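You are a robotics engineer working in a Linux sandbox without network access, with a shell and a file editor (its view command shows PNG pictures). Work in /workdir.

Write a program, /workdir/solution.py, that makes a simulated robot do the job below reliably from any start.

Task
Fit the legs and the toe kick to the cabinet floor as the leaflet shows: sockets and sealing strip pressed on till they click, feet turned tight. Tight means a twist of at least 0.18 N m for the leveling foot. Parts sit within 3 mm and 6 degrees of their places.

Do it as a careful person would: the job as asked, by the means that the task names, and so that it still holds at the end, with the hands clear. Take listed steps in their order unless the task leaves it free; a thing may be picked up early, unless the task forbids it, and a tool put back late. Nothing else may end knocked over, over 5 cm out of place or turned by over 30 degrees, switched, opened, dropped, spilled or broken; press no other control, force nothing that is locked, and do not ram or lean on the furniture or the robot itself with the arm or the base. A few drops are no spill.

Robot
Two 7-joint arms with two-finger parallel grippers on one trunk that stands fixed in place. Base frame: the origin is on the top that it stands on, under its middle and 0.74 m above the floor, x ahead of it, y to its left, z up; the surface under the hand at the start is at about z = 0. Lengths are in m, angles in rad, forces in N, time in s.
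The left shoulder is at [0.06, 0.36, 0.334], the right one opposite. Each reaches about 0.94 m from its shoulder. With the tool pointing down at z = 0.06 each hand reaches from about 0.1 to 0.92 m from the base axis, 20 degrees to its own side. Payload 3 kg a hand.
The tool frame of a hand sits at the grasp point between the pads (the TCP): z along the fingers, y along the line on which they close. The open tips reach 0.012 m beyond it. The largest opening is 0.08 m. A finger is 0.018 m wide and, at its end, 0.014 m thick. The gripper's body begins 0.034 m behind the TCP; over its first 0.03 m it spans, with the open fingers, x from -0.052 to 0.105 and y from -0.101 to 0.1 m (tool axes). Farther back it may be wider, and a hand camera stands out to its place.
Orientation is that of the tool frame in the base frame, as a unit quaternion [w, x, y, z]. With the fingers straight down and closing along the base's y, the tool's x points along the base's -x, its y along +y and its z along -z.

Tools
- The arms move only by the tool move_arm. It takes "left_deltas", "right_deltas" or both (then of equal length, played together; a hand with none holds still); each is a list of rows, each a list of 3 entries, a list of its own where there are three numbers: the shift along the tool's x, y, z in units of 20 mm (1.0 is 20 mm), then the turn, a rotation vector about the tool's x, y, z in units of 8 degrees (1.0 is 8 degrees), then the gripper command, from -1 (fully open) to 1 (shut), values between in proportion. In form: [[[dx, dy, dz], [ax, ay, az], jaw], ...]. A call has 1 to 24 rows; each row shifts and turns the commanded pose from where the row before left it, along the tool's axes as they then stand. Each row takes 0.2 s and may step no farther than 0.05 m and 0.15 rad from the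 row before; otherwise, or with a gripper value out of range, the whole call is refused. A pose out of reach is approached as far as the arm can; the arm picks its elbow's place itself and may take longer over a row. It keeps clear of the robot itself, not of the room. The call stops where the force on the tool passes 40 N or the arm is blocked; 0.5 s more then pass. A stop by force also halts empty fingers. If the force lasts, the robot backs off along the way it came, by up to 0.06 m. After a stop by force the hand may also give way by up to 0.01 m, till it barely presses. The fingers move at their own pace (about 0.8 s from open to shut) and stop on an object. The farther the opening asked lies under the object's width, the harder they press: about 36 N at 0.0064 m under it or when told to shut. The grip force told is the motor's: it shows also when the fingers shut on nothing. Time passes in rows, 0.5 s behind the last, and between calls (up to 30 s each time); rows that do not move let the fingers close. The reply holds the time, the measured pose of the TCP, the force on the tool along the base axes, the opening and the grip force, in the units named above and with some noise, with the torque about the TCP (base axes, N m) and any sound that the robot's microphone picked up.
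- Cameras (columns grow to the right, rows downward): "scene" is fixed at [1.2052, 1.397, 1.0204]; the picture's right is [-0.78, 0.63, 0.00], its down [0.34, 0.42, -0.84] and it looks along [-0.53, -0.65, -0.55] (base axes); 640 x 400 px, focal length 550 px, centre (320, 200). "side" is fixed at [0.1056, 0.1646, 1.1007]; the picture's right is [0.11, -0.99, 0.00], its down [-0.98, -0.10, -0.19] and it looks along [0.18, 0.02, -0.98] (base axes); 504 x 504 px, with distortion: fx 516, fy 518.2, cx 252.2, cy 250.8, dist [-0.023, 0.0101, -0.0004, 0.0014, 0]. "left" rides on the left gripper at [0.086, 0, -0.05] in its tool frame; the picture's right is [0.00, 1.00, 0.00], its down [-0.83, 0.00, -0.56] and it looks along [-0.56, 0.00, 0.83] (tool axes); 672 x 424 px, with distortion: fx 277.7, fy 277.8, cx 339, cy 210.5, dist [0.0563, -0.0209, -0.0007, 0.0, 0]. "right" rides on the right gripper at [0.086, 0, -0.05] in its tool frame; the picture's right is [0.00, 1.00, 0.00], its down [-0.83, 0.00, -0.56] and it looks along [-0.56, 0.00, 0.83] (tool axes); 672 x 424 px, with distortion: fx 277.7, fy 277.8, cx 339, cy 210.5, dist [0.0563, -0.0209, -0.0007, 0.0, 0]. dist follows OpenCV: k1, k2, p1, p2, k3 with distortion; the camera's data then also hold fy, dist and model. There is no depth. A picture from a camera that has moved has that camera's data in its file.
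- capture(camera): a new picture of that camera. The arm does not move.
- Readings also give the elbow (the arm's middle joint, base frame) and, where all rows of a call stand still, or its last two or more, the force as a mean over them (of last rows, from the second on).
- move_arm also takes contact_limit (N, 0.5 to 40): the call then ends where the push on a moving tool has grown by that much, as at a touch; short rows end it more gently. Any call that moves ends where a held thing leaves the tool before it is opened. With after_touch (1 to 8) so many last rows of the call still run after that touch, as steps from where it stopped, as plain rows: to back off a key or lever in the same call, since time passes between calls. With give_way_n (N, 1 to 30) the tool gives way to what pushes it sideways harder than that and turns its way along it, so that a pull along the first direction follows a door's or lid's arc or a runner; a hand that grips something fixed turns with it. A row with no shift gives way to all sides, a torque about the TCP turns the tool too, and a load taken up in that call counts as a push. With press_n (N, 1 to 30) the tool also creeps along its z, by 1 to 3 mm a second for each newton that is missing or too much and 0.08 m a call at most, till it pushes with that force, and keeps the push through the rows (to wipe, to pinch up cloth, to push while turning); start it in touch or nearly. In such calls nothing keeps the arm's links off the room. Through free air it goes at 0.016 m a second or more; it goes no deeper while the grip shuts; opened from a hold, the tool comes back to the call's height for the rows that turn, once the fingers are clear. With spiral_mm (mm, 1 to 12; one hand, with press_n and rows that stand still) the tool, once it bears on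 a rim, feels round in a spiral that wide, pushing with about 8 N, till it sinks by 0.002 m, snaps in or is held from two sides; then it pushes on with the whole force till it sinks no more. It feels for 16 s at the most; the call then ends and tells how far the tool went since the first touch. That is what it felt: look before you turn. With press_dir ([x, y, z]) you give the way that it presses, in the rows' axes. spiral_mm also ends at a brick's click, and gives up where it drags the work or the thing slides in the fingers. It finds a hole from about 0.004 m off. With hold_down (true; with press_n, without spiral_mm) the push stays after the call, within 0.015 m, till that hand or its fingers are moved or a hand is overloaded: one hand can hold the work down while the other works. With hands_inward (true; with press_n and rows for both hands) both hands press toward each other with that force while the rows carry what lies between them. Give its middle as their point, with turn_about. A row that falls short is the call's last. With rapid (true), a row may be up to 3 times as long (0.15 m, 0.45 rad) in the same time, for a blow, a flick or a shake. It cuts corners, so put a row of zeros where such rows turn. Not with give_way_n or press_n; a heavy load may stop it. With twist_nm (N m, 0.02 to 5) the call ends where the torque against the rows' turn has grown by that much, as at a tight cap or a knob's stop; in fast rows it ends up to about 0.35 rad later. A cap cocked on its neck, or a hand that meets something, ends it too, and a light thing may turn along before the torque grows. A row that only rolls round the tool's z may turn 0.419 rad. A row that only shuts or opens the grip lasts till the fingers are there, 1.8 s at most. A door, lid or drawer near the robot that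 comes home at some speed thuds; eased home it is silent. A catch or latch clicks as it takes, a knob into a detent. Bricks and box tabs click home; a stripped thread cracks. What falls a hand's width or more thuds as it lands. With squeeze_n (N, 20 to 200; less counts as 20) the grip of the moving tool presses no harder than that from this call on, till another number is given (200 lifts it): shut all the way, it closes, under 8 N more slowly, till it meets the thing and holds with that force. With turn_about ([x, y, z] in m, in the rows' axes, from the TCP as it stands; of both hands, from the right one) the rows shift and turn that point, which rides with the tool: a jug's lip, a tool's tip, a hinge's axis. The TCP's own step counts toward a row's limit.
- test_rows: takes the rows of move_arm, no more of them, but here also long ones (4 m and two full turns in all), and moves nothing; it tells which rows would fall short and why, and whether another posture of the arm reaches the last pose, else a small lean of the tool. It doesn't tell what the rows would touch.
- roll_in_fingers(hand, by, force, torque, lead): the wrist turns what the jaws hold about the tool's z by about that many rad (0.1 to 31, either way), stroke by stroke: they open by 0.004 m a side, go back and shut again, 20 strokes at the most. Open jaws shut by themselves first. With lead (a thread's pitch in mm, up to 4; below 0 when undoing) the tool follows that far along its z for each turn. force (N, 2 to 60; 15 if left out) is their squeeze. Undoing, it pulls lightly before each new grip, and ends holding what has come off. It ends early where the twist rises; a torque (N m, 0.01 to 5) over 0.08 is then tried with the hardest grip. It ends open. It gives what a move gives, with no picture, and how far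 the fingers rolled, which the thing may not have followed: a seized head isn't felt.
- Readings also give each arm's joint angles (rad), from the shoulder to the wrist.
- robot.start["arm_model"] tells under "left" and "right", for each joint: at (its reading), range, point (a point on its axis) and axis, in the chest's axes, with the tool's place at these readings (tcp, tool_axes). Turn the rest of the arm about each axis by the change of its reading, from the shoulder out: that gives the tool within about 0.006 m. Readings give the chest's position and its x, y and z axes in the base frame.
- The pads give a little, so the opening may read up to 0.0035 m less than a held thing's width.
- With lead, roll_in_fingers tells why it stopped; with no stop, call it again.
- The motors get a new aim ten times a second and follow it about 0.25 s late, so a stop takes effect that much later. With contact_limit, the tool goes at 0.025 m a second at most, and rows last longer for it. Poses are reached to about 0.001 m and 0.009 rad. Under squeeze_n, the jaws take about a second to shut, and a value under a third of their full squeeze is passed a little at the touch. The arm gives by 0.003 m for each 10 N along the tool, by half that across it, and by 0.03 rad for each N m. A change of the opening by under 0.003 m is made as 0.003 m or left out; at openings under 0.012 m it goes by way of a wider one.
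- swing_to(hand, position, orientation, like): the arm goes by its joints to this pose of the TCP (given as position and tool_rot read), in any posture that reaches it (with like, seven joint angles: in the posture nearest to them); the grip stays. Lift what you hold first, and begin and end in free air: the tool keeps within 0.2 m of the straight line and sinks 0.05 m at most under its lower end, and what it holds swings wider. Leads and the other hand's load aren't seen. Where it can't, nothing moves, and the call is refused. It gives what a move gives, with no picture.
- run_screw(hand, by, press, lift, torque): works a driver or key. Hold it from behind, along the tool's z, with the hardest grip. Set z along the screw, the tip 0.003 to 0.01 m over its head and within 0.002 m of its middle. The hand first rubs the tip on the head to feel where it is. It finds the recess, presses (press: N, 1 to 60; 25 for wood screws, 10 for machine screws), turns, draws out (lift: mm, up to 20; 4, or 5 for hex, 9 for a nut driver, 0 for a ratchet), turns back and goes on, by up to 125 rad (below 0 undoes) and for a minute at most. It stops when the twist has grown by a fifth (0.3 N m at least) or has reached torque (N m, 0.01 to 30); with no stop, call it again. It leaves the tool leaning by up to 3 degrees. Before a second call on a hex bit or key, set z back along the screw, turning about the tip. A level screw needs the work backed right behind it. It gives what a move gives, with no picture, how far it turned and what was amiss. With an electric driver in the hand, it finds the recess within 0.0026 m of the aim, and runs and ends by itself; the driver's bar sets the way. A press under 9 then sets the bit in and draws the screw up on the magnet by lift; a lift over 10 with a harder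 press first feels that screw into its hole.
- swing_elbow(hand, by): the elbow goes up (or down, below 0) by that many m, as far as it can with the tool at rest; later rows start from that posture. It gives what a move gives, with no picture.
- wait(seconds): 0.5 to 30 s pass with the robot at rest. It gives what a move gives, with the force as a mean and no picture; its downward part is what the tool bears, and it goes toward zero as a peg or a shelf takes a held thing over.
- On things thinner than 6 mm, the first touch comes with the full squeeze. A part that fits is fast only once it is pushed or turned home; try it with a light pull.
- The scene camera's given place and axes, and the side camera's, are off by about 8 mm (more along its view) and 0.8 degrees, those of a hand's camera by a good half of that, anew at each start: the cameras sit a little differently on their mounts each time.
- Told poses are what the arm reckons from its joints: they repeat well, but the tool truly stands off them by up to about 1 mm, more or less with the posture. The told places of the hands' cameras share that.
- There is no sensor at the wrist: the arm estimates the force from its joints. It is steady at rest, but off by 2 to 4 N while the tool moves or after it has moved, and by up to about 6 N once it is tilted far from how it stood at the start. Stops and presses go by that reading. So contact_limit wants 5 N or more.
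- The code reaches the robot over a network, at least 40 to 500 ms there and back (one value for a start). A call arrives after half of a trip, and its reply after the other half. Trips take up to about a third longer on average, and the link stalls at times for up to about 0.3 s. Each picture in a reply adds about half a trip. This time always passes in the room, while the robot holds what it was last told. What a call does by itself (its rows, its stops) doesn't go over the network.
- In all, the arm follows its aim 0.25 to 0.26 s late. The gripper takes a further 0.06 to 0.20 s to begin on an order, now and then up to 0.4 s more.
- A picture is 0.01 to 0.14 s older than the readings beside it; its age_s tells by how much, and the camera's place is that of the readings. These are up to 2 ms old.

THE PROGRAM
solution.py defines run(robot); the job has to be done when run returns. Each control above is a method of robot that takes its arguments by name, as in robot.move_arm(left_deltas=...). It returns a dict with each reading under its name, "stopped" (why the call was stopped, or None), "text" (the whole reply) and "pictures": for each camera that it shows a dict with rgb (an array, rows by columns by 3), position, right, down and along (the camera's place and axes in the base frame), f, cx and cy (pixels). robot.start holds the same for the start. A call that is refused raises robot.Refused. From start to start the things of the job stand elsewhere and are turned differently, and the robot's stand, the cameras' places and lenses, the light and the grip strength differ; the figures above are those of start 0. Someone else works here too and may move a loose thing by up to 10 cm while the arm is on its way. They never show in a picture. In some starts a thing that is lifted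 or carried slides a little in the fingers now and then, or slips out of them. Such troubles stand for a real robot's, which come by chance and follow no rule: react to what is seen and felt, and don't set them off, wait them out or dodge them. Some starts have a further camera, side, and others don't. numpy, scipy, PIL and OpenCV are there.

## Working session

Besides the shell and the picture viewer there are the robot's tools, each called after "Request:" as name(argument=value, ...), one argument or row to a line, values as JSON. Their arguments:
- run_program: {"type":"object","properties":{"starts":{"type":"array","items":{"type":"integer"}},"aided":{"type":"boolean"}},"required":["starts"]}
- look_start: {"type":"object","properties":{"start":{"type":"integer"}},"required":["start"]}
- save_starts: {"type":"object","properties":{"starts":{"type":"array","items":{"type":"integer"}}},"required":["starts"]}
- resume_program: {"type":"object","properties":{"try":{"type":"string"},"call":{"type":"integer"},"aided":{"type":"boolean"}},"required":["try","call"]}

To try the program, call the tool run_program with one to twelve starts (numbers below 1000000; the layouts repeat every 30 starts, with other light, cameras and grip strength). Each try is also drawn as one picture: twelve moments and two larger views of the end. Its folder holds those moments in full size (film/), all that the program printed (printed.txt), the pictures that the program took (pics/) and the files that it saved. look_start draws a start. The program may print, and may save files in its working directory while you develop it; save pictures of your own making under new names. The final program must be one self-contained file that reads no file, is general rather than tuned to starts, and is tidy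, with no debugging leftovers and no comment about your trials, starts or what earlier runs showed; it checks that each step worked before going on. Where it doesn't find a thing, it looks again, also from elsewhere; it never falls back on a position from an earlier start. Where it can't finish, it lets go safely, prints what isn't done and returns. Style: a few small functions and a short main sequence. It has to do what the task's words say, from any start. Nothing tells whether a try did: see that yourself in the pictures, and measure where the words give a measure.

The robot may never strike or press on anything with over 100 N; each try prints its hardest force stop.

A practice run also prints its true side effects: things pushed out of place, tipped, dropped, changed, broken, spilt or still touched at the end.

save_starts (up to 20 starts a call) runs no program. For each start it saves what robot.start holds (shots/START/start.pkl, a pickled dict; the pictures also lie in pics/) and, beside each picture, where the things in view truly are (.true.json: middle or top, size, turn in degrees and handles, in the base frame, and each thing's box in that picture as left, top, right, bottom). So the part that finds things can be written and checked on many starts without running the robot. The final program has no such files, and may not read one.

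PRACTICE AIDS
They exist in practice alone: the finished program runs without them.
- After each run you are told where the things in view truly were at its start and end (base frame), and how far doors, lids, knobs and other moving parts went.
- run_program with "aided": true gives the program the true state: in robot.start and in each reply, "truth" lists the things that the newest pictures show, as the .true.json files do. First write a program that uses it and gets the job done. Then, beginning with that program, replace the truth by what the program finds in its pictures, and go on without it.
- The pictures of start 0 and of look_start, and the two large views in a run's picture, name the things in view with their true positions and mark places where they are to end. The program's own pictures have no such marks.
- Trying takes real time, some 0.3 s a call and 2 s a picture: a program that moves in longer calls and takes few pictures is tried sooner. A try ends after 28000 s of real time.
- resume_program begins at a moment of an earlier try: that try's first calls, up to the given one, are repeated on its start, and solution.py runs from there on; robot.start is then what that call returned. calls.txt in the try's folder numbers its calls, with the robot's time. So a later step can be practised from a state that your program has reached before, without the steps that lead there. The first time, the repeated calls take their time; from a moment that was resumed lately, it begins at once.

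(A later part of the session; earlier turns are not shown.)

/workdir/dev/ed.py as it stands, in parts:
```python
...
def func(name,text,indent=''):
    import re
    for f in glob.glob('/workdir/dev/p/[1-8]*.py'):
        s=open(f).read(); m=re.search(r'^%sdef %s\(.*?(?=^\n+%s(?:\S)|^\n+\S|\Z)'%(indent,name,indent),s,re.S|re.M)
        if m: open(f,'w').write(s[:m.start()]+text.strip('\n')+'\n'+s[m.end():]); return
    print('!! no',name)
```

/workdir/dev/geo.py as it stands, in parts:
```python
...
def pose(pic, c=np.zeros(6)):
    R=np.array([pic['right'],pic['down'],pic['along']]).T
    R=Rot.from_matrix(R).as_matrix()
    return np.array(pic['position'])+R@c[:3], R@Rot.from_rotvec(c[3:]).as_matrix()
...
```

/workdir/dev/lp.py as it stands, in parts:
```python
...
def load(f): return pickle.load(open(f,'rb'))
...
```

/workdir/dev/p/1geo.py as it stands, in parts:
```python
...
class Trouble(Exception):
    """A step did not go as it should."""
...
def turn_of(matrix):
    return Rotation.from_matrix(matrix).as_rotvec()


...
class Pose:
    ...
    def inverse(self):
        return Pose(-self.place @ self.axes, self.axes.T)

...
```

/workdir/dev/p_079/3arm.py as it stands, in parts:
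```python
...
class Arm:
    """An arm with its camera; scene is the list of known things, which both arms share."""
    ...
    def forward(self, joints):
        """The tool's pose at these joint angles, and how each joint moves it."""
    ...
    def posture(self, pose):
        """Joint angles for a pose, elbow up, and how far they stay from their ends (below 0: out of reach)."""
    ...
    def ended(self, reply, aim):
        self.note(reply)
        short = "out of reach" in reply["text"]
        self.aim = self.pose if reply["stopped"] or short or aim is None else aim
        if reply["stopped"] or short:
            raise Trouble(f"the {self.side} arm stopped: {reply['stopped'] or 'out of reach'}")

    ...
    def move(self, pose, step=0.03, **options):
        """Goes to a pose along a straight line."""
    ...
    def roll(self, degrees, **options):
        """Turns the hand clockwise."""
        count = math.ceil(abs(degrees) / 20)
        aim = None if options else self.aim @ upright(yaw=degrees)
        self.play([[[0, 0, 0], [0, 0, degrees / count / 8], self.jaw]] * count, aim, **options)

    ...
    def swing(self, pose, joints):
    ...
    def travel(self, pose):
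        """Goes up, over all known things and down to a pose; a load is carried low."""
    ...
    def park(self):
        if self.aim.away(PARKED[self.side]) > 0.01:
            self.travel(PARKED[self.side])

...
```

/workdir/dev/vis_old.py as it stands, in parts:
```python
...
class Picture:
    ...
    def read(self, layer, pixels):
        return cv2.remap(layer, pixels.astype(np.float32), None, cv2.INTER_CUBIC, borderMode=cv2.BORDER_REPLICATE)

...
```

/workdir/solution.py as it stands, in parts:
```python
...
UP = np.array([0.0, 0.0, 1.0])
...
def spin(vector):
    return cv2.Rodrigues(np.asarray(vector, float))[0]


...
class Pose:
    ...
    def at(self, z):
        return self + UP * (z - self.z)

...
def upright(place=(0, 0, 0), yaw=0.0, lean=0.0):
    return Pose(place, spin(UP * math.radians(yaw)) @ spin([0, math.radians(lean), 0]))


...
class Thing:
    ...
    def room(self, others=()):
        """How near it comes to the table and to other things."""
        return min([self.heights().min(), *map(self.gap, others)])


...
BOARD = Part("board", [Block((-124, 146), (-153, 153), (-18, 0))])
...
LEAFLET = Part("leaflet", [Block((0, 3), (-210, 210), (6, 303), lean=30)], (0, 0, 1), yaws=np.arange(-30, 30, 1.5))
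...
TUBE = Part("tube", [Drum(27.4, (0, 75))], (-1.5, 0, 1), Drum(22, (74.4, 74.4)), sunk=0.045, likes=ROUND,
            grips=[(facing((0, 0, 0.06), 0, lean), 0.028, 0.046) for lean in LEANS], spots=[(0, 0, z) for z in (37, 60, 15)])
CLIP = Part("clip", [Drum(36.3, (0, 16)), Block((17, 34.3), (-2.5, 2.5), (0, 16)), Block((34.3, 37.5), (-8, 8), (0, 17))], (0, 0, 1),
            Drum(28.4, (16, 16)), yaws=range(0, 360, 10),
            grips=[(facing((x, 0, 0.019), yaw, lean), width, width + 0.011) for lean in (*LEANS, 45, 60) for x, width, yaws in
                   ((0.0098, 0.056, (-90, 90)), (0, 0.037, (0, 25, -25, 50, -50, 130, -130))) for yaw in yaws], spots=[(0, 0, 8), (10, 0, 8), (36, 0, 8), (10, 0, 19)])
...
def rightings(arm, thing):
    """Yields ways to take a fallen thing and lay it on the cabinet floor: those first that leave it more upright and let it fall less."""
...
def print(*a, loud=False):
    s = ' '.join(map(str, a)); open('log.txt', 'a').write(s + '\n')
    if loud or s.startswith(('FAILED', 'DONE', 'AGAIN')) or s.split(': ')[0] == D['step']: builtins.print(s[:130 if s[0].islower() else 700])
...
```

```bash
cd /workdir; grep -n -B3 -A1 "REFUSED" runs/081_start52/log.txt | cut -c1-260 | sed -n 1,80p; cat dev/p/9dbg.py
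```

```text
46-   pick  [362.5 610.9  19. ] -120.9 t0.0 w 0.056 ease 1.03 to -90 ease 1.04
47-   p23 take clip 0.91 d [1.7 0.8 0. ] [0.  0.  0.3] -> [355.9 616.7   0. ] -30.6 t0.0 TRUE [0.364, 0.611, 0.012] y-121.0 t0 z[0.0, 0.023]
48-    grip 55.1 41.0
49:    REFUSED swing_to it found no way there; nothing moved
50-    #143 move_arm ['left hand out of reach, approached as far as the arm can: row 5 (row 5: joint 4, 7 at its end (1 is at the shoulder); short by 0.004 m and 0.017 rad)']
51-fit_clip: the left arm stopped: out of reach
52:    REFUSED swing_to it found no way there; nothing moved
53-    #147 move_arm ['left hand out of reach, approached as far as the arm can: row 6 (row 6: joint 4, 7 at its end (1 is at the shoulder); short by 0.017 m and 0.122 rad)']
--
77-   pick FALLEN [317.9 193.6  37.2] 172.2 t25.0 w 0.056 ease 1.03 to 65 ease -0.12
78-   p47 take clip 0.37 d [ 0.9 -0.2  0. ] [ 0.2 -0.6 -0. ] -> [297.  186.2  36.2] -8.0 t89.9 TRUE [0.309, 0.194, 0.034] y-97.0 t90 z[0.008, 0.06]
79-    grip 54.8 40.7
80:    REFUSED swing_to it found no way there; nothing moved
81-    #227 move_arm ["left hand out of reach, approached as far as the arm can: row 10 (row 10: the arm would meet the robot's body; short by 0.003 m and 0.122 rad)"]
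--
85-   pick FALLEN [318.1 192.7  37.9] 171.8 t15.0 w 0.056 ease 1.03 to 65 ease -0.10
86-   p48 take clip 0.42 d [0.4 0.8 0. ] [ 0.1 -0.3 -0. ] -> [297.3 186.6  36.8] -8.5 t90.0 TRUE [0.309, 0.195, 0.034] y-97.0 t90 z[0.008, 0.06]
87-    grip 55.1 41.1
88:    REFUSED swing_to it found no way there; nothing moved
89-    #263 move_arm ['left hand out of reach, approached as far as the arm can: row 6 (row 6: joint 4, 7 at its end (1 is at the shoulder); short by 0.005 m and 0.122 rad)']
--
104-   pick FALLEN [318.1 194.   36.4] 172.3 t25.0 w 0.056 ease 1.03 to 66 ease -0.12
105-   p61 take clip 0.40 d [ 0.5 -1.1  0. ] [ 0.2 -0.6 -0. ] -> [296.7 185.9  35.3] -7.0 t89.6 TRUE [0.309, 0.194, 0.033] y-98.0 t90 z[0.008, 0.059]
106-    grip 55.1 41.1
107:    REFUSED swing_to it found no way there; nothing moved
108-    #329 move_arm ["left hand out of reach, approached as far as the arm can: row 10 (row 10: the arm would meet the robot's body; short by 0.003 m and 0.122 rad)"]
--
112-   pick FALLEN [317.5 193.4  36.2] 171.6 t15.0 w 0.056 ease 1.02 to 66 ease -0.10
113-   p62 take clip 0.41 d [-1.  -0.3  0. ] [-0.  0.  0.] -> [295.1 186.3  34.9] -7.1 t89.6 TRUE [0.308, 0.193, 0.033] y-98.0 t90 z[0.008, 0.059]
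114-    grip 55.1 41.0
115:    REFUSED swing_to it found no way there; nothing moved
116-    #362 move_arm ["left hand out of reach, approached as far as the arm can: row 7 (row 7: the arm would meet the robot's body; short by 0.002 m and 0.122 rad)"]
import pickle, time, traceback, builtins
def print(*a, loud=False):
    s = ' '.join(map(str, a)); open('log.txt', 'a').write(s + '\n')
    if loud or s.startswith(('FAILED', 'DONE', 'AGAIN')) or s.split(': ')[0] == D['step']: builtins.print(s[:130 if s[0].islower() else 700])
np.set_printoptions(precision=1, suppress=True, linewidth=200)
D = dict(n=0, calls=0, truth=None, step='')
PARTS = {p.name: p for p in list(globals().values()) if isinstance(p, Part) and p is not LEAFLET}
NAME = {'socket': 'leg socket', 'tube': 'leg tube', 'clip': 'toe kick clip', 'foot': 'leveling foot', 'toe kick': 'toe kick', 'grille': 'vent grille', 'sealing strip': 'sealing strip'}
def ps(p): return '%s %.1f t%.1f' % (p.place * 1000, p.yaw, np.degrees(np.arccos(min(1, abs(p.axes[2, 2])))))
def tp(p): return None if p is None else (p.place.tolist(), p.axes.tolist())
def pt(t): return None if t is None else Pose(t[0], np.array(t[1]))
def near(name, place):
    T = [t for t in D['truth'] or [] if t['name'] == NAME.get(name)]
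    if not T: return ''
    t = min(T, key=lambda t: np.linalg.norm(np.array(t['centre']) - place)); return 'TRUE %s y%s t%s z%s' % (t['centre'], t['yaw'], t['tilt'], t['foot_top_z'])
class Up(BaseException): pass
class Spy:
    def __init__(s, r): s.r = r; s.start = r.start; s.Refused = r.Refused
    def __getattr__(s, name):
        def call(**k):
            D['calls'] += 1
            try: r = getattr(s.r, name)(**k)
            except s.r.Refused as e: print('    REFUSED', name, str(e)[:150]); raise
            if name == 'capture': D['shot'] = r['pictures'][k['camera']]; D['truth'] = r.get('truth')
            else:
                extra = [l[:200] for l in r['text'].split('\n') if not l.startswith(('left_', 'right_', 'chest', 'clock', 'left joints', 'right joints', 'stops so far'))]
                if extra or r['stopped']: print('    #%d' % D['calls'], name, extra or r['stopped'], *([np.array(k['position']) * 1000, np.round(k['like'], 2).tolist(), r[k['hand'] + '_position'], r[k['hand'] + '_joint angles']] if name == 'swing_to' else []))
            return r
        return call
def wrap(owner, name, after):
    f = owner[name] if isinstance(owner, dict) else getattr(owner, name)
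    def g(*a, **k):
        r = f(*a, **k); after(r, *a, **k); return r
    g.__name__ = name
    owner.__setitem__(name, g) if isinstance(owner, dict) else setattr(owner, name, g)
T0 = time.time(); CAP = 900 if RESUME else 3500
def saw(p, arm, *a):
    if time.time() - T0 > CAP: print('FAILED time is up'); raise Up()
    D['n'] += 1; s = dict(D['shot']); s['rgb'] = cv2.imencode('.png', s['rgb'])[1].tobytes()
    s.update(tp=arm.pose.place, tR=arm.pose.axes, o=arm.opening, truth=D['truth'], mount=tp(arm.mount), held=arm.held and arm.held.part.name, grasp=tp(arm.grasp), step=D['step'])
    pickle.dump(s, open('p%03d.pkl' % D['n'], 'wb'))
wrap(Arm, 'look', saw)
import sys
def fitted_(r, part, pictures, pose, *a, **k):
    who = sys._getframe(2).f_code.co_name
    if who not in ('survey', 'sightings', '<listcomp>', '<genexpr>', 'check_grasp', 'lying'):
        d = pose.inverse() @ r[0]; print('   p%d' % D['n'], who, part.name, '%.2f' % r[1], 'd', (r[0].place - pose.place) * 1000, np.degrees(turn_of(d.axes)), '->', ps(r[0]), near(part.name, r[0].place))
wrap(globals(), 'fit', fitted_)
_cg = check_grasp
def check_grasp(arm, picture):
    was = arm.pose @ arm.grasp; _cg(arm, picture); now = arm.pose @ arm.grasp
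    print('   p%d held' % D['n'], arm.held.part.name, '%.2f' % fit(arm.held.part, [picture], now, (1,), reaches=(2,))[1], 'd', (now.place - was.place) * 1000, np.degrees(turn_of((was.inverse() @ now).axes)), '->', ps(now), near(arm.held.part.name, now.place))
_pick = take
def take(arm, th, tool, w, o):
    g = (arm.goal or tool) @ arm.grasp.inverse(); print('   pick', 'FALLEN' * th.fallen, ps(tool), 'w', w, 'ease %.2f' % ease(arm, tool, o, th), 'to %.0f ease %.2f' % (g.yaw, ease(arm, g, w + 0.01, th))); _pick(arm, th, tool, w, o)
def pf(p): return '%s axis %s tilt %.0f' % (p.place * 1000, np.round(p.axes[:, 2] * 10, 1), p.tilt)
wrap(globals(), 'strays', lambda r, *a: print('   p%d strays' % D['n'], [(p[:2] * 1000).round().tolist() for p in r[:4]]))
wrap(globals(), 'lying', lambda r, part, pics, point, known: print('   p%d lying' % D['n'], part.name, len(pics), 'views at', point * 1000, '%.2f' % r[1], pf(r[0].pose), near(part.name, point)))
for n in ('drag', 'hand_over', 'turn_over'):
    def g(*a, f=globals()[n], n=n): print('  ', n, 'cpu %.0f' % time.process_time()); return f(*a)
    globals()[n] = g
wrap(Arm, 'feel', lambda r, arm: print('    feel', ps(arm.pose), arm.reply['stopped']))
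wrap(globals(), 'find_floor', lambda r, arm: print('   floor', ps(arm.floor), arm.mount.place * 1000))
wrap(globals(), 'survey', lambda r, arm: [print('   ', t.part.name, ps(t.pose), near(t.part.name, t.pose.place)) for t in arm.scene if t.part in STOCK[arm.side] and t.part in (CLIP, GRILLE, KICK, STRIP) and not t.fitted] + [print('   ', {q.name: len(loose(arm, q)) for q in STOCK[arm.side]})])
wrap(globals(), 'twist', lambda r, h, t, s: print('    twist %.0f' % (s.yaw - t.pose.yaw), t.reply[h.side + '_torque']))
wrap(globals(), 'square_clip', lambda r, a, leg: print('    leaflet clearance %.1f' % (1000 * min(Thing(hand(0.04), a.aim).gap(t) for t in a.scene if t.part is STAND))))
for n in ('sink', 'press'): wrap(Arm, n, lambda r, arm, pose, n=n, **k: print('   ', n, r if n == 'press' else '%.1f' % (r * 1000), 'off', (arm.pose.place - pose.place) * 1000, 'f', np.array(arm.reply[arm.side + '_contact_force'])))
wrap(Arm, 'grip', lambda r, arm, w: w == 0 and print('    grip %.1f' % (arm.opening * 1000), arm.reply[arm.side + '_finger_force']))
def state(L, R):
    return dict(table=[None if a.table is None else cv2.imencode('.png', np.uint8(a.table.clip(0, 255)))[1].tobytes() for a in (L, R)], scene=[(t.part.name, tp(t.pose), t.fitted) for t in L.scene if t.fitted or not t.fallen], calls=D['calls'], n=D['n'], model=L.robot.start['arm_model'],
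                arms=[(a.jaw, tp(a.mount), tp(a.floor), tp(a.aim)) for a in (L, R)])
def run(robot):
    global T0; T0 = time.time(); first = 0; scene = []
    if RESUME:
        first, S = RESUME; robot.start.update(robot.wait(seconds=0.5)); robot.start['pictures'] = {s: dict(position=[0, 0, 0], right=[1, 0, 0], down=[0, 1, 0], along=[0, 0, 1]) for s in ('left', 'right')}; robot.start['arm_model'] = S['model']; D['calls'] = S['calls'] + 1; D['n'] = S['n']
        for n, p, f in S['scene']: scene.append(Thing(PARTS[n], pt(p))); scene[-1].fitted = f
    robot = Spy(robot); L, R = Arm(robot, 'left', scene), Arm(robot, 'right', scene)
    L.other, R.other = R, L
    if RESUME:
        if not any(t.part is CLAMPS for t in scene): scene += [Thing(CLAMPS, t.pose) for t in scene if t.part is BOARD]
        for a, (j, m, f, aim) in zip((L, R), S['arms']): a.jaw, a.mount, a.floor, a.aim = j, pt(m), pt(f), pt(aim) or a.pose
        for a, t in zip((L, R), S.get('table', ())): a.table = t and cv2.imdecode(np.frombuffer(t, np.uint8), 0).astype(float)[:, :GROUND.shape[1]]
    t0 = time.time(); c0 = time.process_time()
    for i, (step, *args) in list(enumerate(steps(L, R)))[first:LAST]:
        pickle.dump(state(L, R), open('state%02d.pkl' % i, 'wb')); D['step'] = step.__name__
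        print('STEP', i, step.__name__, 'call', D['calls'], 'real %.0f cpu %.0f' % (time.time() - t0, time.process_time() - c0))
        try: ok = attempt(step, *args)
        except Up: return
        except Exception as e: print('FAILED', traceback.format_exc()[-600:]); ok = False
        if not ok:
            print('FAILED', i, step.__name__)
            for a in (L, R): a.look(); print(ps(a.pose), a.opening, a.reply[a.side + '_joint angles'])
            break
    if LAST is None or not ok:
        for a in (L, R): withdraw(a)
    if ok: print('DONE real %.0f' % (time.time() - t0))
```

```bash
cd /workdir/runs; grep -h "REFUSED" 0[5-8]*/log.txt | cut -c1-140 | sort | uniq -c | sort -rn | head; echo; for f in $(grep -l REFUSED 0[5-7]*/log.txt); do echo "$f: $(grep -c REFUSED $f) followed by out-of-reach: $(grep -A1 REFUSED $f | grep -c 'out of reach')"; done; sed -n 330,534p /workdir/dev/p/4job.py
```

```text
    143     REFUSED swing_to it found no way there; nothing moved

057_start0/log.txt: 1 followed by out-of-reach: 0
057_start14/log.txt: 1 followed by out-of-reach: 0
057_start4/log.txt: 1 followed by out-of-reach: 0
060_start7/log.txt: 2 followed by out-of-reach: 0
061_start7/log.txt: 2 followed by out-of-reach: 0
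066_start10/log.txt: 1 followed by out-of-reach: 1
066_start13/log.txt: 1 followed by out-of-reach: 1
066_start4/log.txt: 1 followed by out-of-reach: 1
066_start41/log.txt: 1 followed by out-of-reach: 1
066_start5/log.txt: 1 followed by out-of-reach: 1
066_start6/log.txt: 1 followed by out-of-reach: 1
066_start9/log.txt: 1 followed by out-of-reach: 1
068_start41/log.txt: 6 followed by out-of-reach: 0
070_start1/log.txt: 10 followed by out-of-reach: 8
070_start3/log.txt: 7 followed by out-of-reach: 3
070_start5/log.txt: 10 followed by out-of-reach: 8
070_start7/log.txt: 1 followed by out-of-reach: 0
071_start1/log.txt: 1 followed by out-of-reach: 0
071_start13/log.txt: 1 followed by out-of-reach: 0
071_start16/log.txt: 1 followed by out-of-reach: 0
071_start19/log.txt: 1 followed by out-of-reach: 0
071_start3/log.txt: 1 followed by out-of-reach: 0
071_start35/log.txt: 1 followed by out-of-reach: 0
071_start4/log.txt: 1 followed by out-of-reach: 0
071_start41/log.txt: 1 followed by out-of-reach: 0
071_start6/log.txt: 1 followed by out-of-reach: 0
072_start35/log.txt: 1 followed by out-of-reach: 0
075_start17/log.txt: 3 followed by out-of-reach: 1
076_start0/log.txt: 1 followed by out-of-reach: 0
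076_start11/log.txt: 1 followed by out-of-reach: 0
076_start12/log.txt: 2 followed by out-of-reach: 0
076_start14/log.txt: 3 followed by out-of-reach: 2
076_start15/log.txt: 1 followed by out-of-reach: 0
076_start18/log.txt: 6 followed by out-of-reach: 2
076_start2/log.txt: 1 followed by out-of-reach: 0
076_start33/log.txt: 1 followed by out-of-reach: 0
076_start44/log.txt: 1 followed by out-of-reach: 0
076_start7/log.txt: 1 followed by out-of-reach: 0
076_start8/log.txt: 2 followed by out-of-reach: 1
076_start9/log.txt: 12 followed by out-of-reach: 11

def put_back(arm):
    """Sets down what the hand holds where it was taken from."""
    if arm.held:
        tool = arm.held.pose @ arm.grasp.inverse()
        arm.travel(tool + UP * 0.06)
        arm.sink(tool)
        let_go(arm, arm.held.pose, 0.01, done=False)


def insert(arm, goal, target, depth):
    """Leads the held round part into the mouth of its target, which lies so far above its goal."""
    goal = offer(arm, goal, UP * (depth + 0.035) + heading((goal @ arm.grasp.inverse()).yaw) * 0.035, target)
    tool = goal @ arm.grasp.inverse()
    arm.move(tool + UP * (depth + 0.02))
    arm.move(tool + UP * (depth + 0.003), step=0.008, contact_limit=15)
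    if arm.sink(tool + UP * depth, step=0.003) > -0.002:
        arm.feel()
        tool = arm.aim.at(tool.z)
    return tool @ arm.grasp, tool


# ---- The job's steps ----

def fit_socket(arm, leg):
    hole = Thing(HOLE, arm.floor @ leg)
    goal, tool = insert(arm, fetch(arm, SOCKET, hole.pose), hole, 0.012)
    if not arm.press(tool):
        raise Trouble("the socket did not click")
    let_go(arm, goal)


def fit_tube(arm, leg):
    socket = fitted(arm, SOCKET, arm.floor @ leg)
    goal, tool = insert(arm, fetch(arm, TUBE, socket.pose + UP * 0.005), socket, 0.022)
    if arm.sink(tool, lag=0.004) > 0.008:
        raise Trouble("the tube did not go down")
    let_go(arm, goal)


def fit_clip(arm, leg):
    tube = fitted(arm, TUBE, arm.floor @ leg)
    goal, tool = insert(arm, fetch(arm, CLIP, Pose(tube.pose(UP * 0.027), arm.floor.axes)), tube, 0.048)
    if arm.sink(tool) > 0.005:
        raise Trouble("the clip did not go down")
    let_go(arm, goal, 0.01)


def set_foot(arm, leg):
    tube = Thing(TUBE, (arm.floor @ leg) + UP * 0.005)
    goal, tool = insert(arm, fetch(arm, FOOT, tube.pose + UP * 0.07), tube, 0.005)
    if arm.sink(tool, step=0.003) > 0.003:
        raise Trouble("the foot did not enter the tube")
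    let_go(arm, goal)


def run_down(arm, leg):
    """Screws a foot down with the fingertips on its face."""
    foot, axis = fitted(arm, FOOT, arm.floor @ leg), arm.floor @ leg
    top = facing(axis(UP * 0.124), axis.yaw)
    arm.grip(0.026)
    arm.travel(top + UP * 0.02)
    for _ in range(10):
        arm.roll(arm.aim.yaw - top.yaw - 230)
        arm.move(facing(top.place, top.yaw + 230) + UP * 0.008)
        arm.move(arm.aim + UP * -0.011, step=0.004)
        arm.roll(220, press_n=12)
        sunk, top = top.z - arm.pose.z, top.at(arm.pose.z)
        arm.move(arm.aim + UP * 0.015)
        arm.aim = arm.pose
        if top.z < axis.z + 0.114 and sunk < 0.001:
            foot.pose = axis + UP * 0.063
            return
    raise Trouble("the foot does not go down")


def twist(holder, turner, start):
    """Turns the foot's head, stroke by stroke, till the hand that holds the tube feels that it is tight."""
    holder.grip(0)
    for _ in range(8):
        turner.grip(0)
        if abs(holder.opening - 0.027) > 0.003 or abs(turner.opening - 0.053) > 0.003:
            raise Trouble("the hands did not close on the tube and the foot")
        slack = turner.reply[f"{holder.side}_torque"][2]
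        for turn in range(8, 48, 8):
            turner.move(facing(start.place, start.yaw - turn, -15))
            if slack - turner.reply[f"{holder.side}_torque"][2] > 0.45:
                return
        turner.grip(0.07)
        turner.move(start)
    raise Trouble("the foot does not get tight")


def tighten(turner, holder, leg):
    """One hand holds the tube from the side while the other turns the foot from above."""
    yaw = holder.floor.yaw + (112 if leg in FRONT_LEGS else 68 if leg.place[1] < 0 else 75)
    out, tube = heading(yaw), facing(holder.floor(leg(UP * 0.062)), yaw, 88)
    head = facing(turner.floor(leg(UP * 0.097)), yaw + (35 if leg is LEGS[3] else 20), -15)
    ways = {holder: [holder.floor @ facing((-0.083, 0.465, 0.2), 130, 88), tube + UP * 0.12 + out * 0.033, tube + out * 0.015, tube + out * 0.003],
            turner: [Pose(turner.floor((-0.04, -0.2, 0.23)), head.axes), head + UP * 0.075 + out * -0.06, head + UP * 0.025 + out * -0.006, head]}
    for arm in (turner, holder):
        arm.grip(0.07)
        arm.travel(ways[arm][0])
    trail = []
    try:
        for arm, way in ways.items():
            for last, pose in itertools.pairwise(way):
                trail.append((arm, last))
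                arm.move(pose, step=0.03 if pose is not way[-1] else 0.005)
        twist(holder, turner, head)
    finally:
        turner.grip(0.07)
        holder.grip(0.07)
        for arm, pose in reversed(trail):
            arm.move(pose)
        holder.park()


def square_clip(arm, leg):
    """Pinches the clip's head so that it points straight ahead."""
    head = arm.floor @ leg @ facing((0.04, 0, 0.046), 0, 30)
    arm.grip(0.04)
    arm.travel(head + arm.floor.axes @ (0.045, 0, 0.07))
    arm.move(head, step=0.01, contact_limit=10)
    arm.grip(0)
    width = arm.opening
    arm.grip(0.04)
    arm.move(head + arm.floor.axes @ (0.045, 0, 0.07))
    if abs(width - 0.016) > 0.003:
        raise Trouble("the clip's head is not where it should be")


def locate(arm, part, goal):
    """Looks from above where exactly a part of the front stands."""
    arm.grip(0.08)
    pictures = [arm.view(goal.at(0.11).place, 0.22, yaw, 25) for yaw in (180, 155)]
    pose, share = max((fit(part, pictures, goal @ Pose((slide, 0, 0))) for slide in (0, -0.004, 0.004)), key=lambda found: found[1])
    if share < 0.35 or pose.away(goal) > 0.007:
        raise Trouble(f"the {part.name} is not in its place")
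    return pose


def check_kick(arm):
    fitted(arm, KICK, arm.floor).pose = locate(arm, KICK, arm.floor @ KICK_PLACE)


def fit_kick(arm):
    ahead = arm.floor.axes[:, 0]
    goal = offer(arm, fetch(arm, KICK, arm.floor @ KICK_PLACE + ahead * -0.0017), UP * 0.13)
    tool = goal @ arm.grasp.inverse()
    arm.move(tool + UP * 0.11 + ahead * 0.004)
    arm.move(tool + UP * 0.042 + ahead * 0.004, step=0.008, contact_limit=10)
    arm.move(tool + UP * 0.042, step=0.002)
    if arm.sink(tool) > 0.008:
        raise Trouble("the toe kick did not go down")
    let_go(arm, goal + ahead * 0.0017, 0.005)


def hook(arm, goal, corner, moves):
    """Leads a corner of the held thing along steps of (outward, up, tilt), counted from where it is to end."""
    side = math.copysign(1, corner[0])
    for out, up, tilt in moves:
        pivot = goal @ Pose(corner) @ upright((out * side, 0, up), lean=tilt * side)
        arm.move(pivot @ Pose(corner).inverse() @ arm.grasp.inverse(), step=0.003 if arm.aim.away(pivot) < 0.02 else 0.008)
        if arm.pose.z - arm.aim.z > 0.002:
            raise Trouble(f"the {arm.held.part.name} caught on an edge")


def fit_grille(arm):
    kick = fitted(arm, KICK, arm.floor)
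    goal = offer(arm, fetch(arm, GRILLE, kick.pose + UP * 0.041), UP * 0.085 + arm.floor.axes[:, 0] * -0.035, kick)
    hook(arm, goal, (-0.0645, 0, 0.006), [(-0.002, 0.07, 3), (-0.002, 0.054, 3), (-0.002, 0.046, 3), (-0.002, 0.041, 3), (0.0015, 0.041, 3),
                                          (0.0015, 0.039, 0), (0, 0.033, 0)])
    if arm.sink(goal @ arm.grasp.inverse()) > 0.004:
        raise Trouble("the grille did not go down")
    let_go(arm, goal, 0.008)


def fit_strip(arm):
    kick = fitted(arm, KICK, arm.floor)
    goal = offer(arm, fetch(arm, STRIP, kick.pose + UP * 0.084), UP * 0.045)
    hook(arm, goal, (-0.153, 0, 0), [(0.002, 0.03, 2), (0.002, 0.016, 2), (0.002, 0.008, 2), (0.002, 0.005, 2), (-0.0015, 0.005, 2),
                                     (-0.0015, 0.005, 0), (0, 0.003, 0)])
    if not arm.press(goal @ arm.grasp.inverse()):
        raise Trouble("the sealing strip did not click")
    let_go(arm, goal, 0.006)


def centre_kick(arm):
    """Slides the toe kick by its strip till it stands in the middle."""
    goal = arm.floor @ KICK_PLACE + UP * 0.084
    grip, width, _ = STRIP.grips[0]
    for margin in (0.001, 0.0015, 0.002, 0.0025):
        pose = locate(arm, STRIP, goal)
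        off = goal.inverse()(pose.place)[0]
        if abs(off) < margin:
            return
        arm.grip(width + 0.008)
        arm.travel(pose @ grip + UP * 0.03)
        arm.move(pose @ grip, step=0.008, contact_limit=10)
        arm.grip(0)
        arm.move(pose @ Pose((-off, 0, 0)) @ grip, step=0.002)
        arm.grip(width + 0.008)
        arm.move(arm.aim + UP * 0.03)
    raise Trouble("the toe kick does not stay in the middle")
```

```bash
cd /workdir; grep -rl "test_rows" --include=*.txt --include=*.py . 2>/dev/null | head; grep -rh "fall short" --include=*.txt . 2>/dev/null | cut -c1-300 | sort | uniq -c | sort -rn | head -8; for f in runs/076_start0/log.txt runs/076_start11/log.txt runs/076_start15/log.txt runs/076_start2/log.txt runs/076_start33/log.txt runs/076_start7/log.txt runs/076_start12/log.txt runs/076_start9/log.txt; do echo "== $f"; awk '/^STEP/{s=$0} /REFUSED/{print s; print prev; getline; print}{prev=$0}' $f | cut -c1-170 | head -9; done
```

```text
./dev/f4.py
./dev/f2.py
./dev/e5.py
./dev/f6.py
./runs/027_start0/calls.txt
./runs/027_start0/solution.py
./runs/035_start0/calls.txt
./runs/031_start0/calls.txt
./runs/037_start0/calls.txt
./runs/039_start0/calls.txt
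      1 left hand would fall short: row 2 (row 2: the arm would meet the other arm; short by 0.152 m and 0.576 rad; another posture of the arm reaches the last pose)
      1 left hand would fall short: row 1 (row 1: joint 2, 7 at its end (1 is at the shoulder); short by 0.066 m and 0.593 rad; another posture of the arm reaches the last pose)
      1 dict_keys(['stopped', 'text', 'right hand would fall short', 'truth', 'pictures'])
      1 90 12 right hand would fall short: row 1 (row 1: the arm would meet the other arm; short by 0.044 m and 0.0 rad; no clear posture reaches the last pose from here; it does with the tool turned by [0.0, 0.262, -0.052] rad about the base axes)
      1 35 -25 right hand would fall short: row 1 (row 1: the arm would meet the other arm; short by 0.024 m and 0.087 rad; no clear posture reaches the last pose from here; it does with the tool turned by [0.035, 0.244, 0.07] rad about the base axes) | right hand would fall short: row 1 (row 1: the arm wou
      1 35 -15 right hand would fall short: row 1 (row 1: the arm would meet the other arm; short by 0.018 m and 0.052 rad; no clear posture reaches the last pose from here; it does with the tool turned by [0.035, 0.262, 0.052] rad about the base axes) | right hand would fall short: row 1 (row 1: the arm wo
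      1 240 12 right hand would fall short: row 1 (row 1: the arm would meet the other arm; short by 0.048 m and 0.349 rad; no clear posture reaches the last pose from here; it does with the tool turned by [0.122, 0.227, 0.052] rad about the base axes)
      1 200 12 right hand would fall short: row 1 (row 1: the arm would meet the other arm; short by 0.022 m and 0.122 rad; no clear posture reaches the last pose from here; it does with the tool turned by [-0.087, 0.244, 0.0] rad about the base axes)
== runs/076_start0/log.txt
STEP 21 set_foot call 579 real 2153 cpu 197
    grip 52.4 35.7
   p55 held foot 0.75 d [-0.1  0.5 -0.3] [-0. -0.  0.] -> [271.1 329.7 132.3] 74.8 t0.2 TRUE [0.272, 0.33, 0.151] y15.0 t0 z[0.133, 0.17]
== runs/076_start11/log.txt
STEP 21 set_foot call 583 real 2059 cpu 247
    grip 52.6 29.0
   p60 held foot 0.89 d [-0.2  0.   0.1] [0. 0. 0.] -> [271.6 329.6 132.5] 75.0 t0.2 TRUE [0.272, 0.329, 0.151] y15.0 t0 z[0.133, 0.17]
== runs/076_start15/log.txt
STEP 21 set_foot call 564 real 2031 cpu 202
    grip 52.5 40.0
   p55 held foot 0.80 d [-0.3  0.   0.2] [-0. -0.  0.] -> [271.5 328.6 132.8] 74.9 t0.1 TRUE [0.272, 0.329, 0.152] y15.0 t0 z[0.133, 0.17]
== runs/076_start2/log.txt
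STEP 21 set_foot call 609 real 2150 cpu 250
    grip 52.4 42.5
   p69 held foot 0.99 d [-0.4  0.5 -0.4] [ 0.  0. -0.] -> [271. 330. 132.] 74.9 t0.2 TRUE [0.272, 0.33, 0.15] y18.0 t0 z[0.132, 0.169]
== runs/076_start33/log.txt
STEP 21 set_foot call 571 real 2146 cpu 203
    grip 52.6 29.7
   p55 held foot 0.85 d [ 0.3  1.  -0.7] [-0. -0.  0.] -> [272.7 329.6 132.9] 74.9 t0.1 TRUE [0.272, 0.329, 0.152] y15.0 t0 z[0.133, 0.17]
== runs/076_start7/log.txt
STEP 21 set_foot call 567 real 2043 cpu 208
    grip 52.5 34.2
   p55 held foot 0.85 d [0.1 0.2 0.7] [-0.  0. -0.] -> [271.6 328.5 133.2] 75.1 t0.4 TRUE [0.272, 0.329, 0.152] y15.0 t0 z[0.133, 0.171]
== runs/076_start12/log.txt
STEP 2 fit_socket call 63 real 394 cpu 58
    grip 37.6 31.6
   p46 lying socket 4 views at [343.2 194.9  30. ] 0.95 [343.4 194.1  30.4] axis [ 0.  0. 10.] tilt 0 TRUE [0.343, 0.194, 0.038] y-175.0 t0 z[0.018, 0.057]
STEP 21 set_foot call 639 real 2351 cpu 260
    grip 52.6 32.5
   p74 held foot 0.76 d [0.  0.1 0. ] [-0.  0.  0.] -> [272.7 328.8 132.6] 75.2 t0.3 TRUE [0.272, 0.329, 0.151] y15.0 t0 z[0.133, 0.17]
== runs/076_start9/log.txt
STEP 21 set_foot call 567 real 2060 cpu 206
    grip 52.6 36.5
   p55 held foot 0.85 d [-0.1 -0.2  0.1] [ 0. -0.  0.] -> [271.  328.  132.6] 74.6 t0.2 TRUE [0.271, 0.328, 0.151] y15.0 t0 z[0.133, 0.17]
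STEP 30 fit_strip call 741 real 2554 cpu 222
   p70 strays [[226.0, 336.0], [434.0, 332.0], [486.0, -56.0], [410.0, -16.0]]
    #771 move_arm ['right hand out of reach, approached as far as the arm can: row 18 (row 18: the arm would meet the other arm; short by 0.008 m and 0.087 rad)']
STEP 30 fit_strip call 741 real 2554 cpu 222
    #771 move_arm ['right hand out of reach, approached as far as the arm can: row 18 (row 18: the arm would meet the other arm; short by 0.008 m and 0.087 rad)']
    #773 move_arm ['right hand out of reach, approached as far as the arm can: row 3 (row 3: the arm would meet the other arm; short by 0.014 m and 0.052 rad)']
```

```bash
cd /workdir/runs; sed -n 218,229p 081_start52/calls.txt | cut -c1-330; echo; grep -n "swing_to" 081_start25/calls.txt | tail -5 | cut -c1-300; ls 081_start52 | head -8; cat ../dev/build.py; sed -n 1,40p ../dev/lp.py
```

```text
218 494.5 s capture
219 495.5 s move_arm
220 498.3 s move_arm
221 499.9 s move_arm
222 501.4 s move_arm
223 503.3 s move_arm
224 506.4 s move_arm
225 508.9 s move_arm
226 510.8 s move_arm
227 513.6 s swing_to
228 514.5 s move_arm
229 515.7 s move_arm

320:320 789.8 s swing_to
324:324 798.5 s swing_to
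326:326 801.6 s swing_to
328:328 804.4 s swing_to
331:331 820.9 s swing_to
calls.txt
film
film.png
log.txt
p001.pkl
p002.pkl
p003.pkl
p004.pkl
import sys,glob,pickle,re
# build.py final | build.py LAST [run:step[:gone] ...]   (LAST: None, a number, or +n steps from the resumed one)
src=''.join(open(f).read() for f in sorted(glob.glob('/workdir/dev/p/[1-8]*.py')))
last=sys.argv[1] if len(sys.argv)>1 else 'None'
if last=='final': open('/workdir/solution.py','w').write(src.rstrip()+'\n'); sys.exit()
res={}
for a in sys.argv[2:]:
    run,k,*gone=a.split(':'); k=int(k); S=pickle.load(open(f'/workdir/runs/{run}/state{k:02d}.pkl','rb')); print(run,'resume call',S['calls'])
    if gone: S['scene']=[t for t in S['scene'] if t[2] or t[0]!=gone[0]]; S['arms']=[(*x[:3],None) for x in S['arms']]
    res[int(run.split('start')[1])]=(k,S)
open('/workdir/solution.py','w').write(src+f'\nimport os\nRESUME={res!r}.get(int(os.getcwd().split("start")[-1]))\nLAST={"RESUME[0]"*last.startswith("+")}{last}\n'+open('/workdir/dev/p/9dbg.py').read())
import pickle,glob,time,sys
exec(''.join(open(f).read() for f in sorted(glob.glob('/workdir/dev/p/[1-8]*.py'))))
np.set_printoptions(precision=2,suppress=True,linewidth=200)
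PARTS={p.name:p for p in list(globals().values()) if isinstance(p,Part)}
def load(f): return pickle.load(open(f,'rb'))
def pt(t): return None if t is None else Pose(t[0],np.array(t[1]))
def ps(p): return '%s %.1f t%.1f' % (p.place * 1000, p.yaw, np.degrees(np.arccos(min(1, abs(p.axes[2, 2])))))
def pic(run,n,mount=None):
    h=load(glob.glob(f'/workdir/runs/{run}*/p{n:03d}.pkl')[0]); h['rgb']=cv2.imdecode(np.frombuffer(h['rgb'],np.uint8),1); T=Pose(h['tp'],h['tR'])
    held=h['held'] and Thing(PARTS[h['held']],T@pt(h['grasp']))
    p=Picture(h,T,pt(h['mount']) if mount is None else mount,[Thing(hand(h['o'],False),T)]+([held] if held else []),held and held.part,False); p.truth=h['truth']; p.raw=h['rgb']; p.tool=T; p.h=h; return p
_s=open('/workdir/dev/ld.py').read(); exec(_s[_s.index('def draw'):_s.index('NAME=')])
def full(p,items=(),sc=1): return draw(p,items,sc,2000)
class Rb: pass
def restore(run,k):
    S=load(f'/workdir/runs/{run}/state{k:02d}.pkl'); rb=Rb(); rb.start=load('/workdir/shots/0/start.pkl'); scene=[]
    for n,p,f in S['scene']: scene.append(Thing(STAND if n=='leaflet' else PARTS[n],pt(p))); scene[-1].fitted=f
    if not any(t.part is CLAMPS for t in scene): scene += [Thing(CLAMPS, t.pose) for t in scene if t.part is BOARD]
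    A=[Arm(rb,s,scene) for s in ('left','right')]; A[0].other,A[1].other=A[1],A[0]
    for a,(j,m,f,aim) in zip(A,S['arms']): a.jaw,a.mount,a.floor,a.aim=j,pt(m),pt(f),pt(aim)
    return A
```

```bash
cd /workdir/dev; cp -r p p_081; cat > t82.py <<'EOF'
from ed import *
func('swing', '''    def swing(self, pose, joints, halvings=2):
        """Goes to a pose by the joints; where the robot finds no such way, along a straight line or else in halves."""
        with contextlib.suppress(self.robot.Refused):
            return self.ended(self.robot.swing_to(hand=self.side, position=pose.place.tolist(), like=joints.tolist(),
                                                  orientation=np.roll(Rotation.from_matrix(pose.axes).as_quat(), 1).tolist()), pose)
        way, middle = self.aim.inverse() @ pose, (self.joints + joints) / 2
        row = [(way.place / 0.02).tolist(), (turn_of(way.axes) / np.radians(8)).tolist(), self.jaw]
        if f"{self.side} hand would fall short" not in self.robot.test_rows(**{f"{self.side}_deltas": [row]}):
            self.move(pose)
        elif halvings:
            self.swing(self.forward(middle)[0], middle, halvings - 1)
            self.swing(pose, joints, halvings - 1)
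        else:
            raise Trouble(f"the {self.side} arm finds no way")
''', 4)
EOF
cat ed.py; ls ../runs/076_start0/state1[0-2].pkl
```

```text
import glob
def sub(a,b,n=1):
    hit=0
    for f in glob.glob('/workdir/dev/p/*.py'):
        s=open(f).read(); c=s.count(a)
        if c: open(f,'w').write(s.replace(a,b)); hit+=c
    if hit!=n and n: print('!! %d matches:'%hit,a[:80])
def func(name,text,indent=''):
    import re
    for f in glob.glob('/workdir/dev/p/[1-8]*.py'):
        s=open(f).read(); m=re.search(r'^%sdef %s\(.*?(?=^\n+%s(?:\S)|^\n+\S|\Z)'%(indent,name,indent),s,re.S|re.M)
        if m: open(f,'w').write(s[:m.start()]+text.strip('\n')+'\n'+s[m.end():]); return
    print('!! no',name)
../runs/076_start0/state10.pkl
../runs/076_start0/state11.pkl
../runs/076_start0/state12.pkl
```

```bash
cd /workdir/dev; sed -i "s/''', 4)/''', '    ')/" t82.py; python3 t82.py; diff p_081/3arm.py p/3arm.py | head -40
cat > t83.py <<'EOF'
import glob,pickle
src=''.join(open(f).read() for f in sorted(glob.glob('/workdir/dev/p/[1-8]*.py')))
S={s:pickle.load(open(f'/workdir/runs/076_start{s}/state10.pkl','rb')) for s in (0,7,11,15,2,33)}
for v in S.values(): v.pop('table'); v.pop('model')
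test='''
import os,time,random
ST=int(os.getcwd().split("start")[-1]); S=%r[ST]
PARTS = {p.name: p for p in list(globals().values()) if isinstance(p, Part) and p is not LEAFLET}
def pt(t): return None if t is None else Pose(t[0], np.array(t[1]))
np.set_printoptions(precision=2, suppress=True, linewidth=200)
class Spy:
    def __init__(s, r): s.r = r; s.start = r.start; s.Refused = r.Refused; s.log=[]
    def __getattr__(s, name):
        def call(**k):
            try: r = getattr(s.r, name)(**k)
            except s.r.Refused as e: s.log.append('REF '+str(e)[:22]); raise
            if name=='test_rows': s.log.append('T:'+r['text'][:130].replace(chr(10),'|'))
            elif name=='swing_to': s.log.append('S')
            return r
        return call
def run(robot):
    t0=time.time(); robot=Spy(robot); scene=[]; rnd=random.Random(ST)
    for n,p,f in S['scene']: scene.append(Thing(PARTS[n], pt(p))); scene[-1].fitted=f
    L,R=Arm(robot,'left',scene),Arm(robot,'right',scene); L.other,R.other=R,L
    for a,(j,m,f,aim) in zip((L,R),S['arms']): a.floor=pt(f)
    R.travel(R.aim.at(0.35)); R.park(); L.grip(0.08)
    while time.time()-t0<170:
        kind=rnd.choice(['edge','edge','down','tube'])
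        x,y,yaw=rnd.uniform(0.27,0.42),rnd.uniform(0.16,0.24),rnd.uniform(-180,180)
        pose=upright((x,y,0.0365 if kind=='edge' else 0.0385 if kind=='down' else 0.032),yaw)@Pose((0,0,0),spin(np.array([math.pi if kind=='down' else math.pi/2,0,0])))
        th=Thing(TUBE if kind=='tube' else CLIP,pose,fallen=True)
        if th.room([t for t in scene if t.part is not BOARD])<0.003: continue
        way=next(rightings(L,th),None)
        if not way: print(kind,'no way'); continue
        grip,end=way; robot.log=[]; res='ok'
        try:
            L.held=None; L.travel(grip[0]+UP*0.05); robot.log.append('/')
            L.held,L.grasp=th,grip[0].inverse()@th.pose
            j0=L.joints; L.travel(end+UP*0.05)
        except Trouble as e: res=str(e)
        print(kind,'%%.0f %%.0f'%%(x*1000,y*1000),'grip %%.0f t%%.0f'%%(grip[0].yaw,180-grip[0].tilt),'end',(end.place*1000).round(),'%%.0f t%%.0f'%%(end.yaw,180-end.tilt),res,' '.join(robot.log), *([] if res=='ok' else [L.joints, L.posture(end+UP*0.05)[0]]))
        L.held=None
        with contextlib.suppress(Trouble): L.move(L.aim+UP*0.05)
'''%S
open('/workdir/solution.py','w').write(src+test)
EOF
python3 t83.py; python3 -c "import ast;ast.parse(open('/workdir/solution.py').read())"
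```

```text
95,105c95,108
<     def swing(self, pose, joints):
<         try:
<             self.ended(self.robot.swing_to(hand=self.side, position=pose.place.tolist(), like=joints.tolist(),
<                                            orientation=np.roll(Rotation.from_matrix(pose.axes).as_quat(), 1).tolist()), pose)
<         except self.robot.Refused:
<             start = self.aim
<             try:
<                 self.move(pose)
<             except Trouble:
<                 self.move(start)
<                 raise
---
>     def swing(self, pose, joints, halvings=2):
>         """Goes to a pose by the joints; where the robot finds no such way, along a straight line or else in halves."""
>         with contextlib.suppress(self.robot.Refused):
>             return self.ended(self.robot.swing_to(hand=self.side, position=pose.place.tolist(), like=joints.tolist(),
>                                                   orientation=np.roll(Rotation.from_matrix(pose.axes).as_quat(), 1).tolist()), pose)
>         way, middle = self.aim.inverse() @ pose, (self.joints + joints) / 2
>         row = [(way.place / 0.02).tolist(), (turn_of(way.axes) / np.radians(8)).tolist(), self.jaw]
>         if f"{self.side} hand would fall short" not in self.robot.test_rows(**{f"{self.side}_deltas": [row]}):
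>             self.move(pose)
>         elif halvings:
>             self.swing(self.forward(middle)[0], middle, halvings - 1)
>             self.swing(pose, joints, halvings - 1)
>         else:
>             raise Trouble(f"the {self.side} arm finds no way")
```

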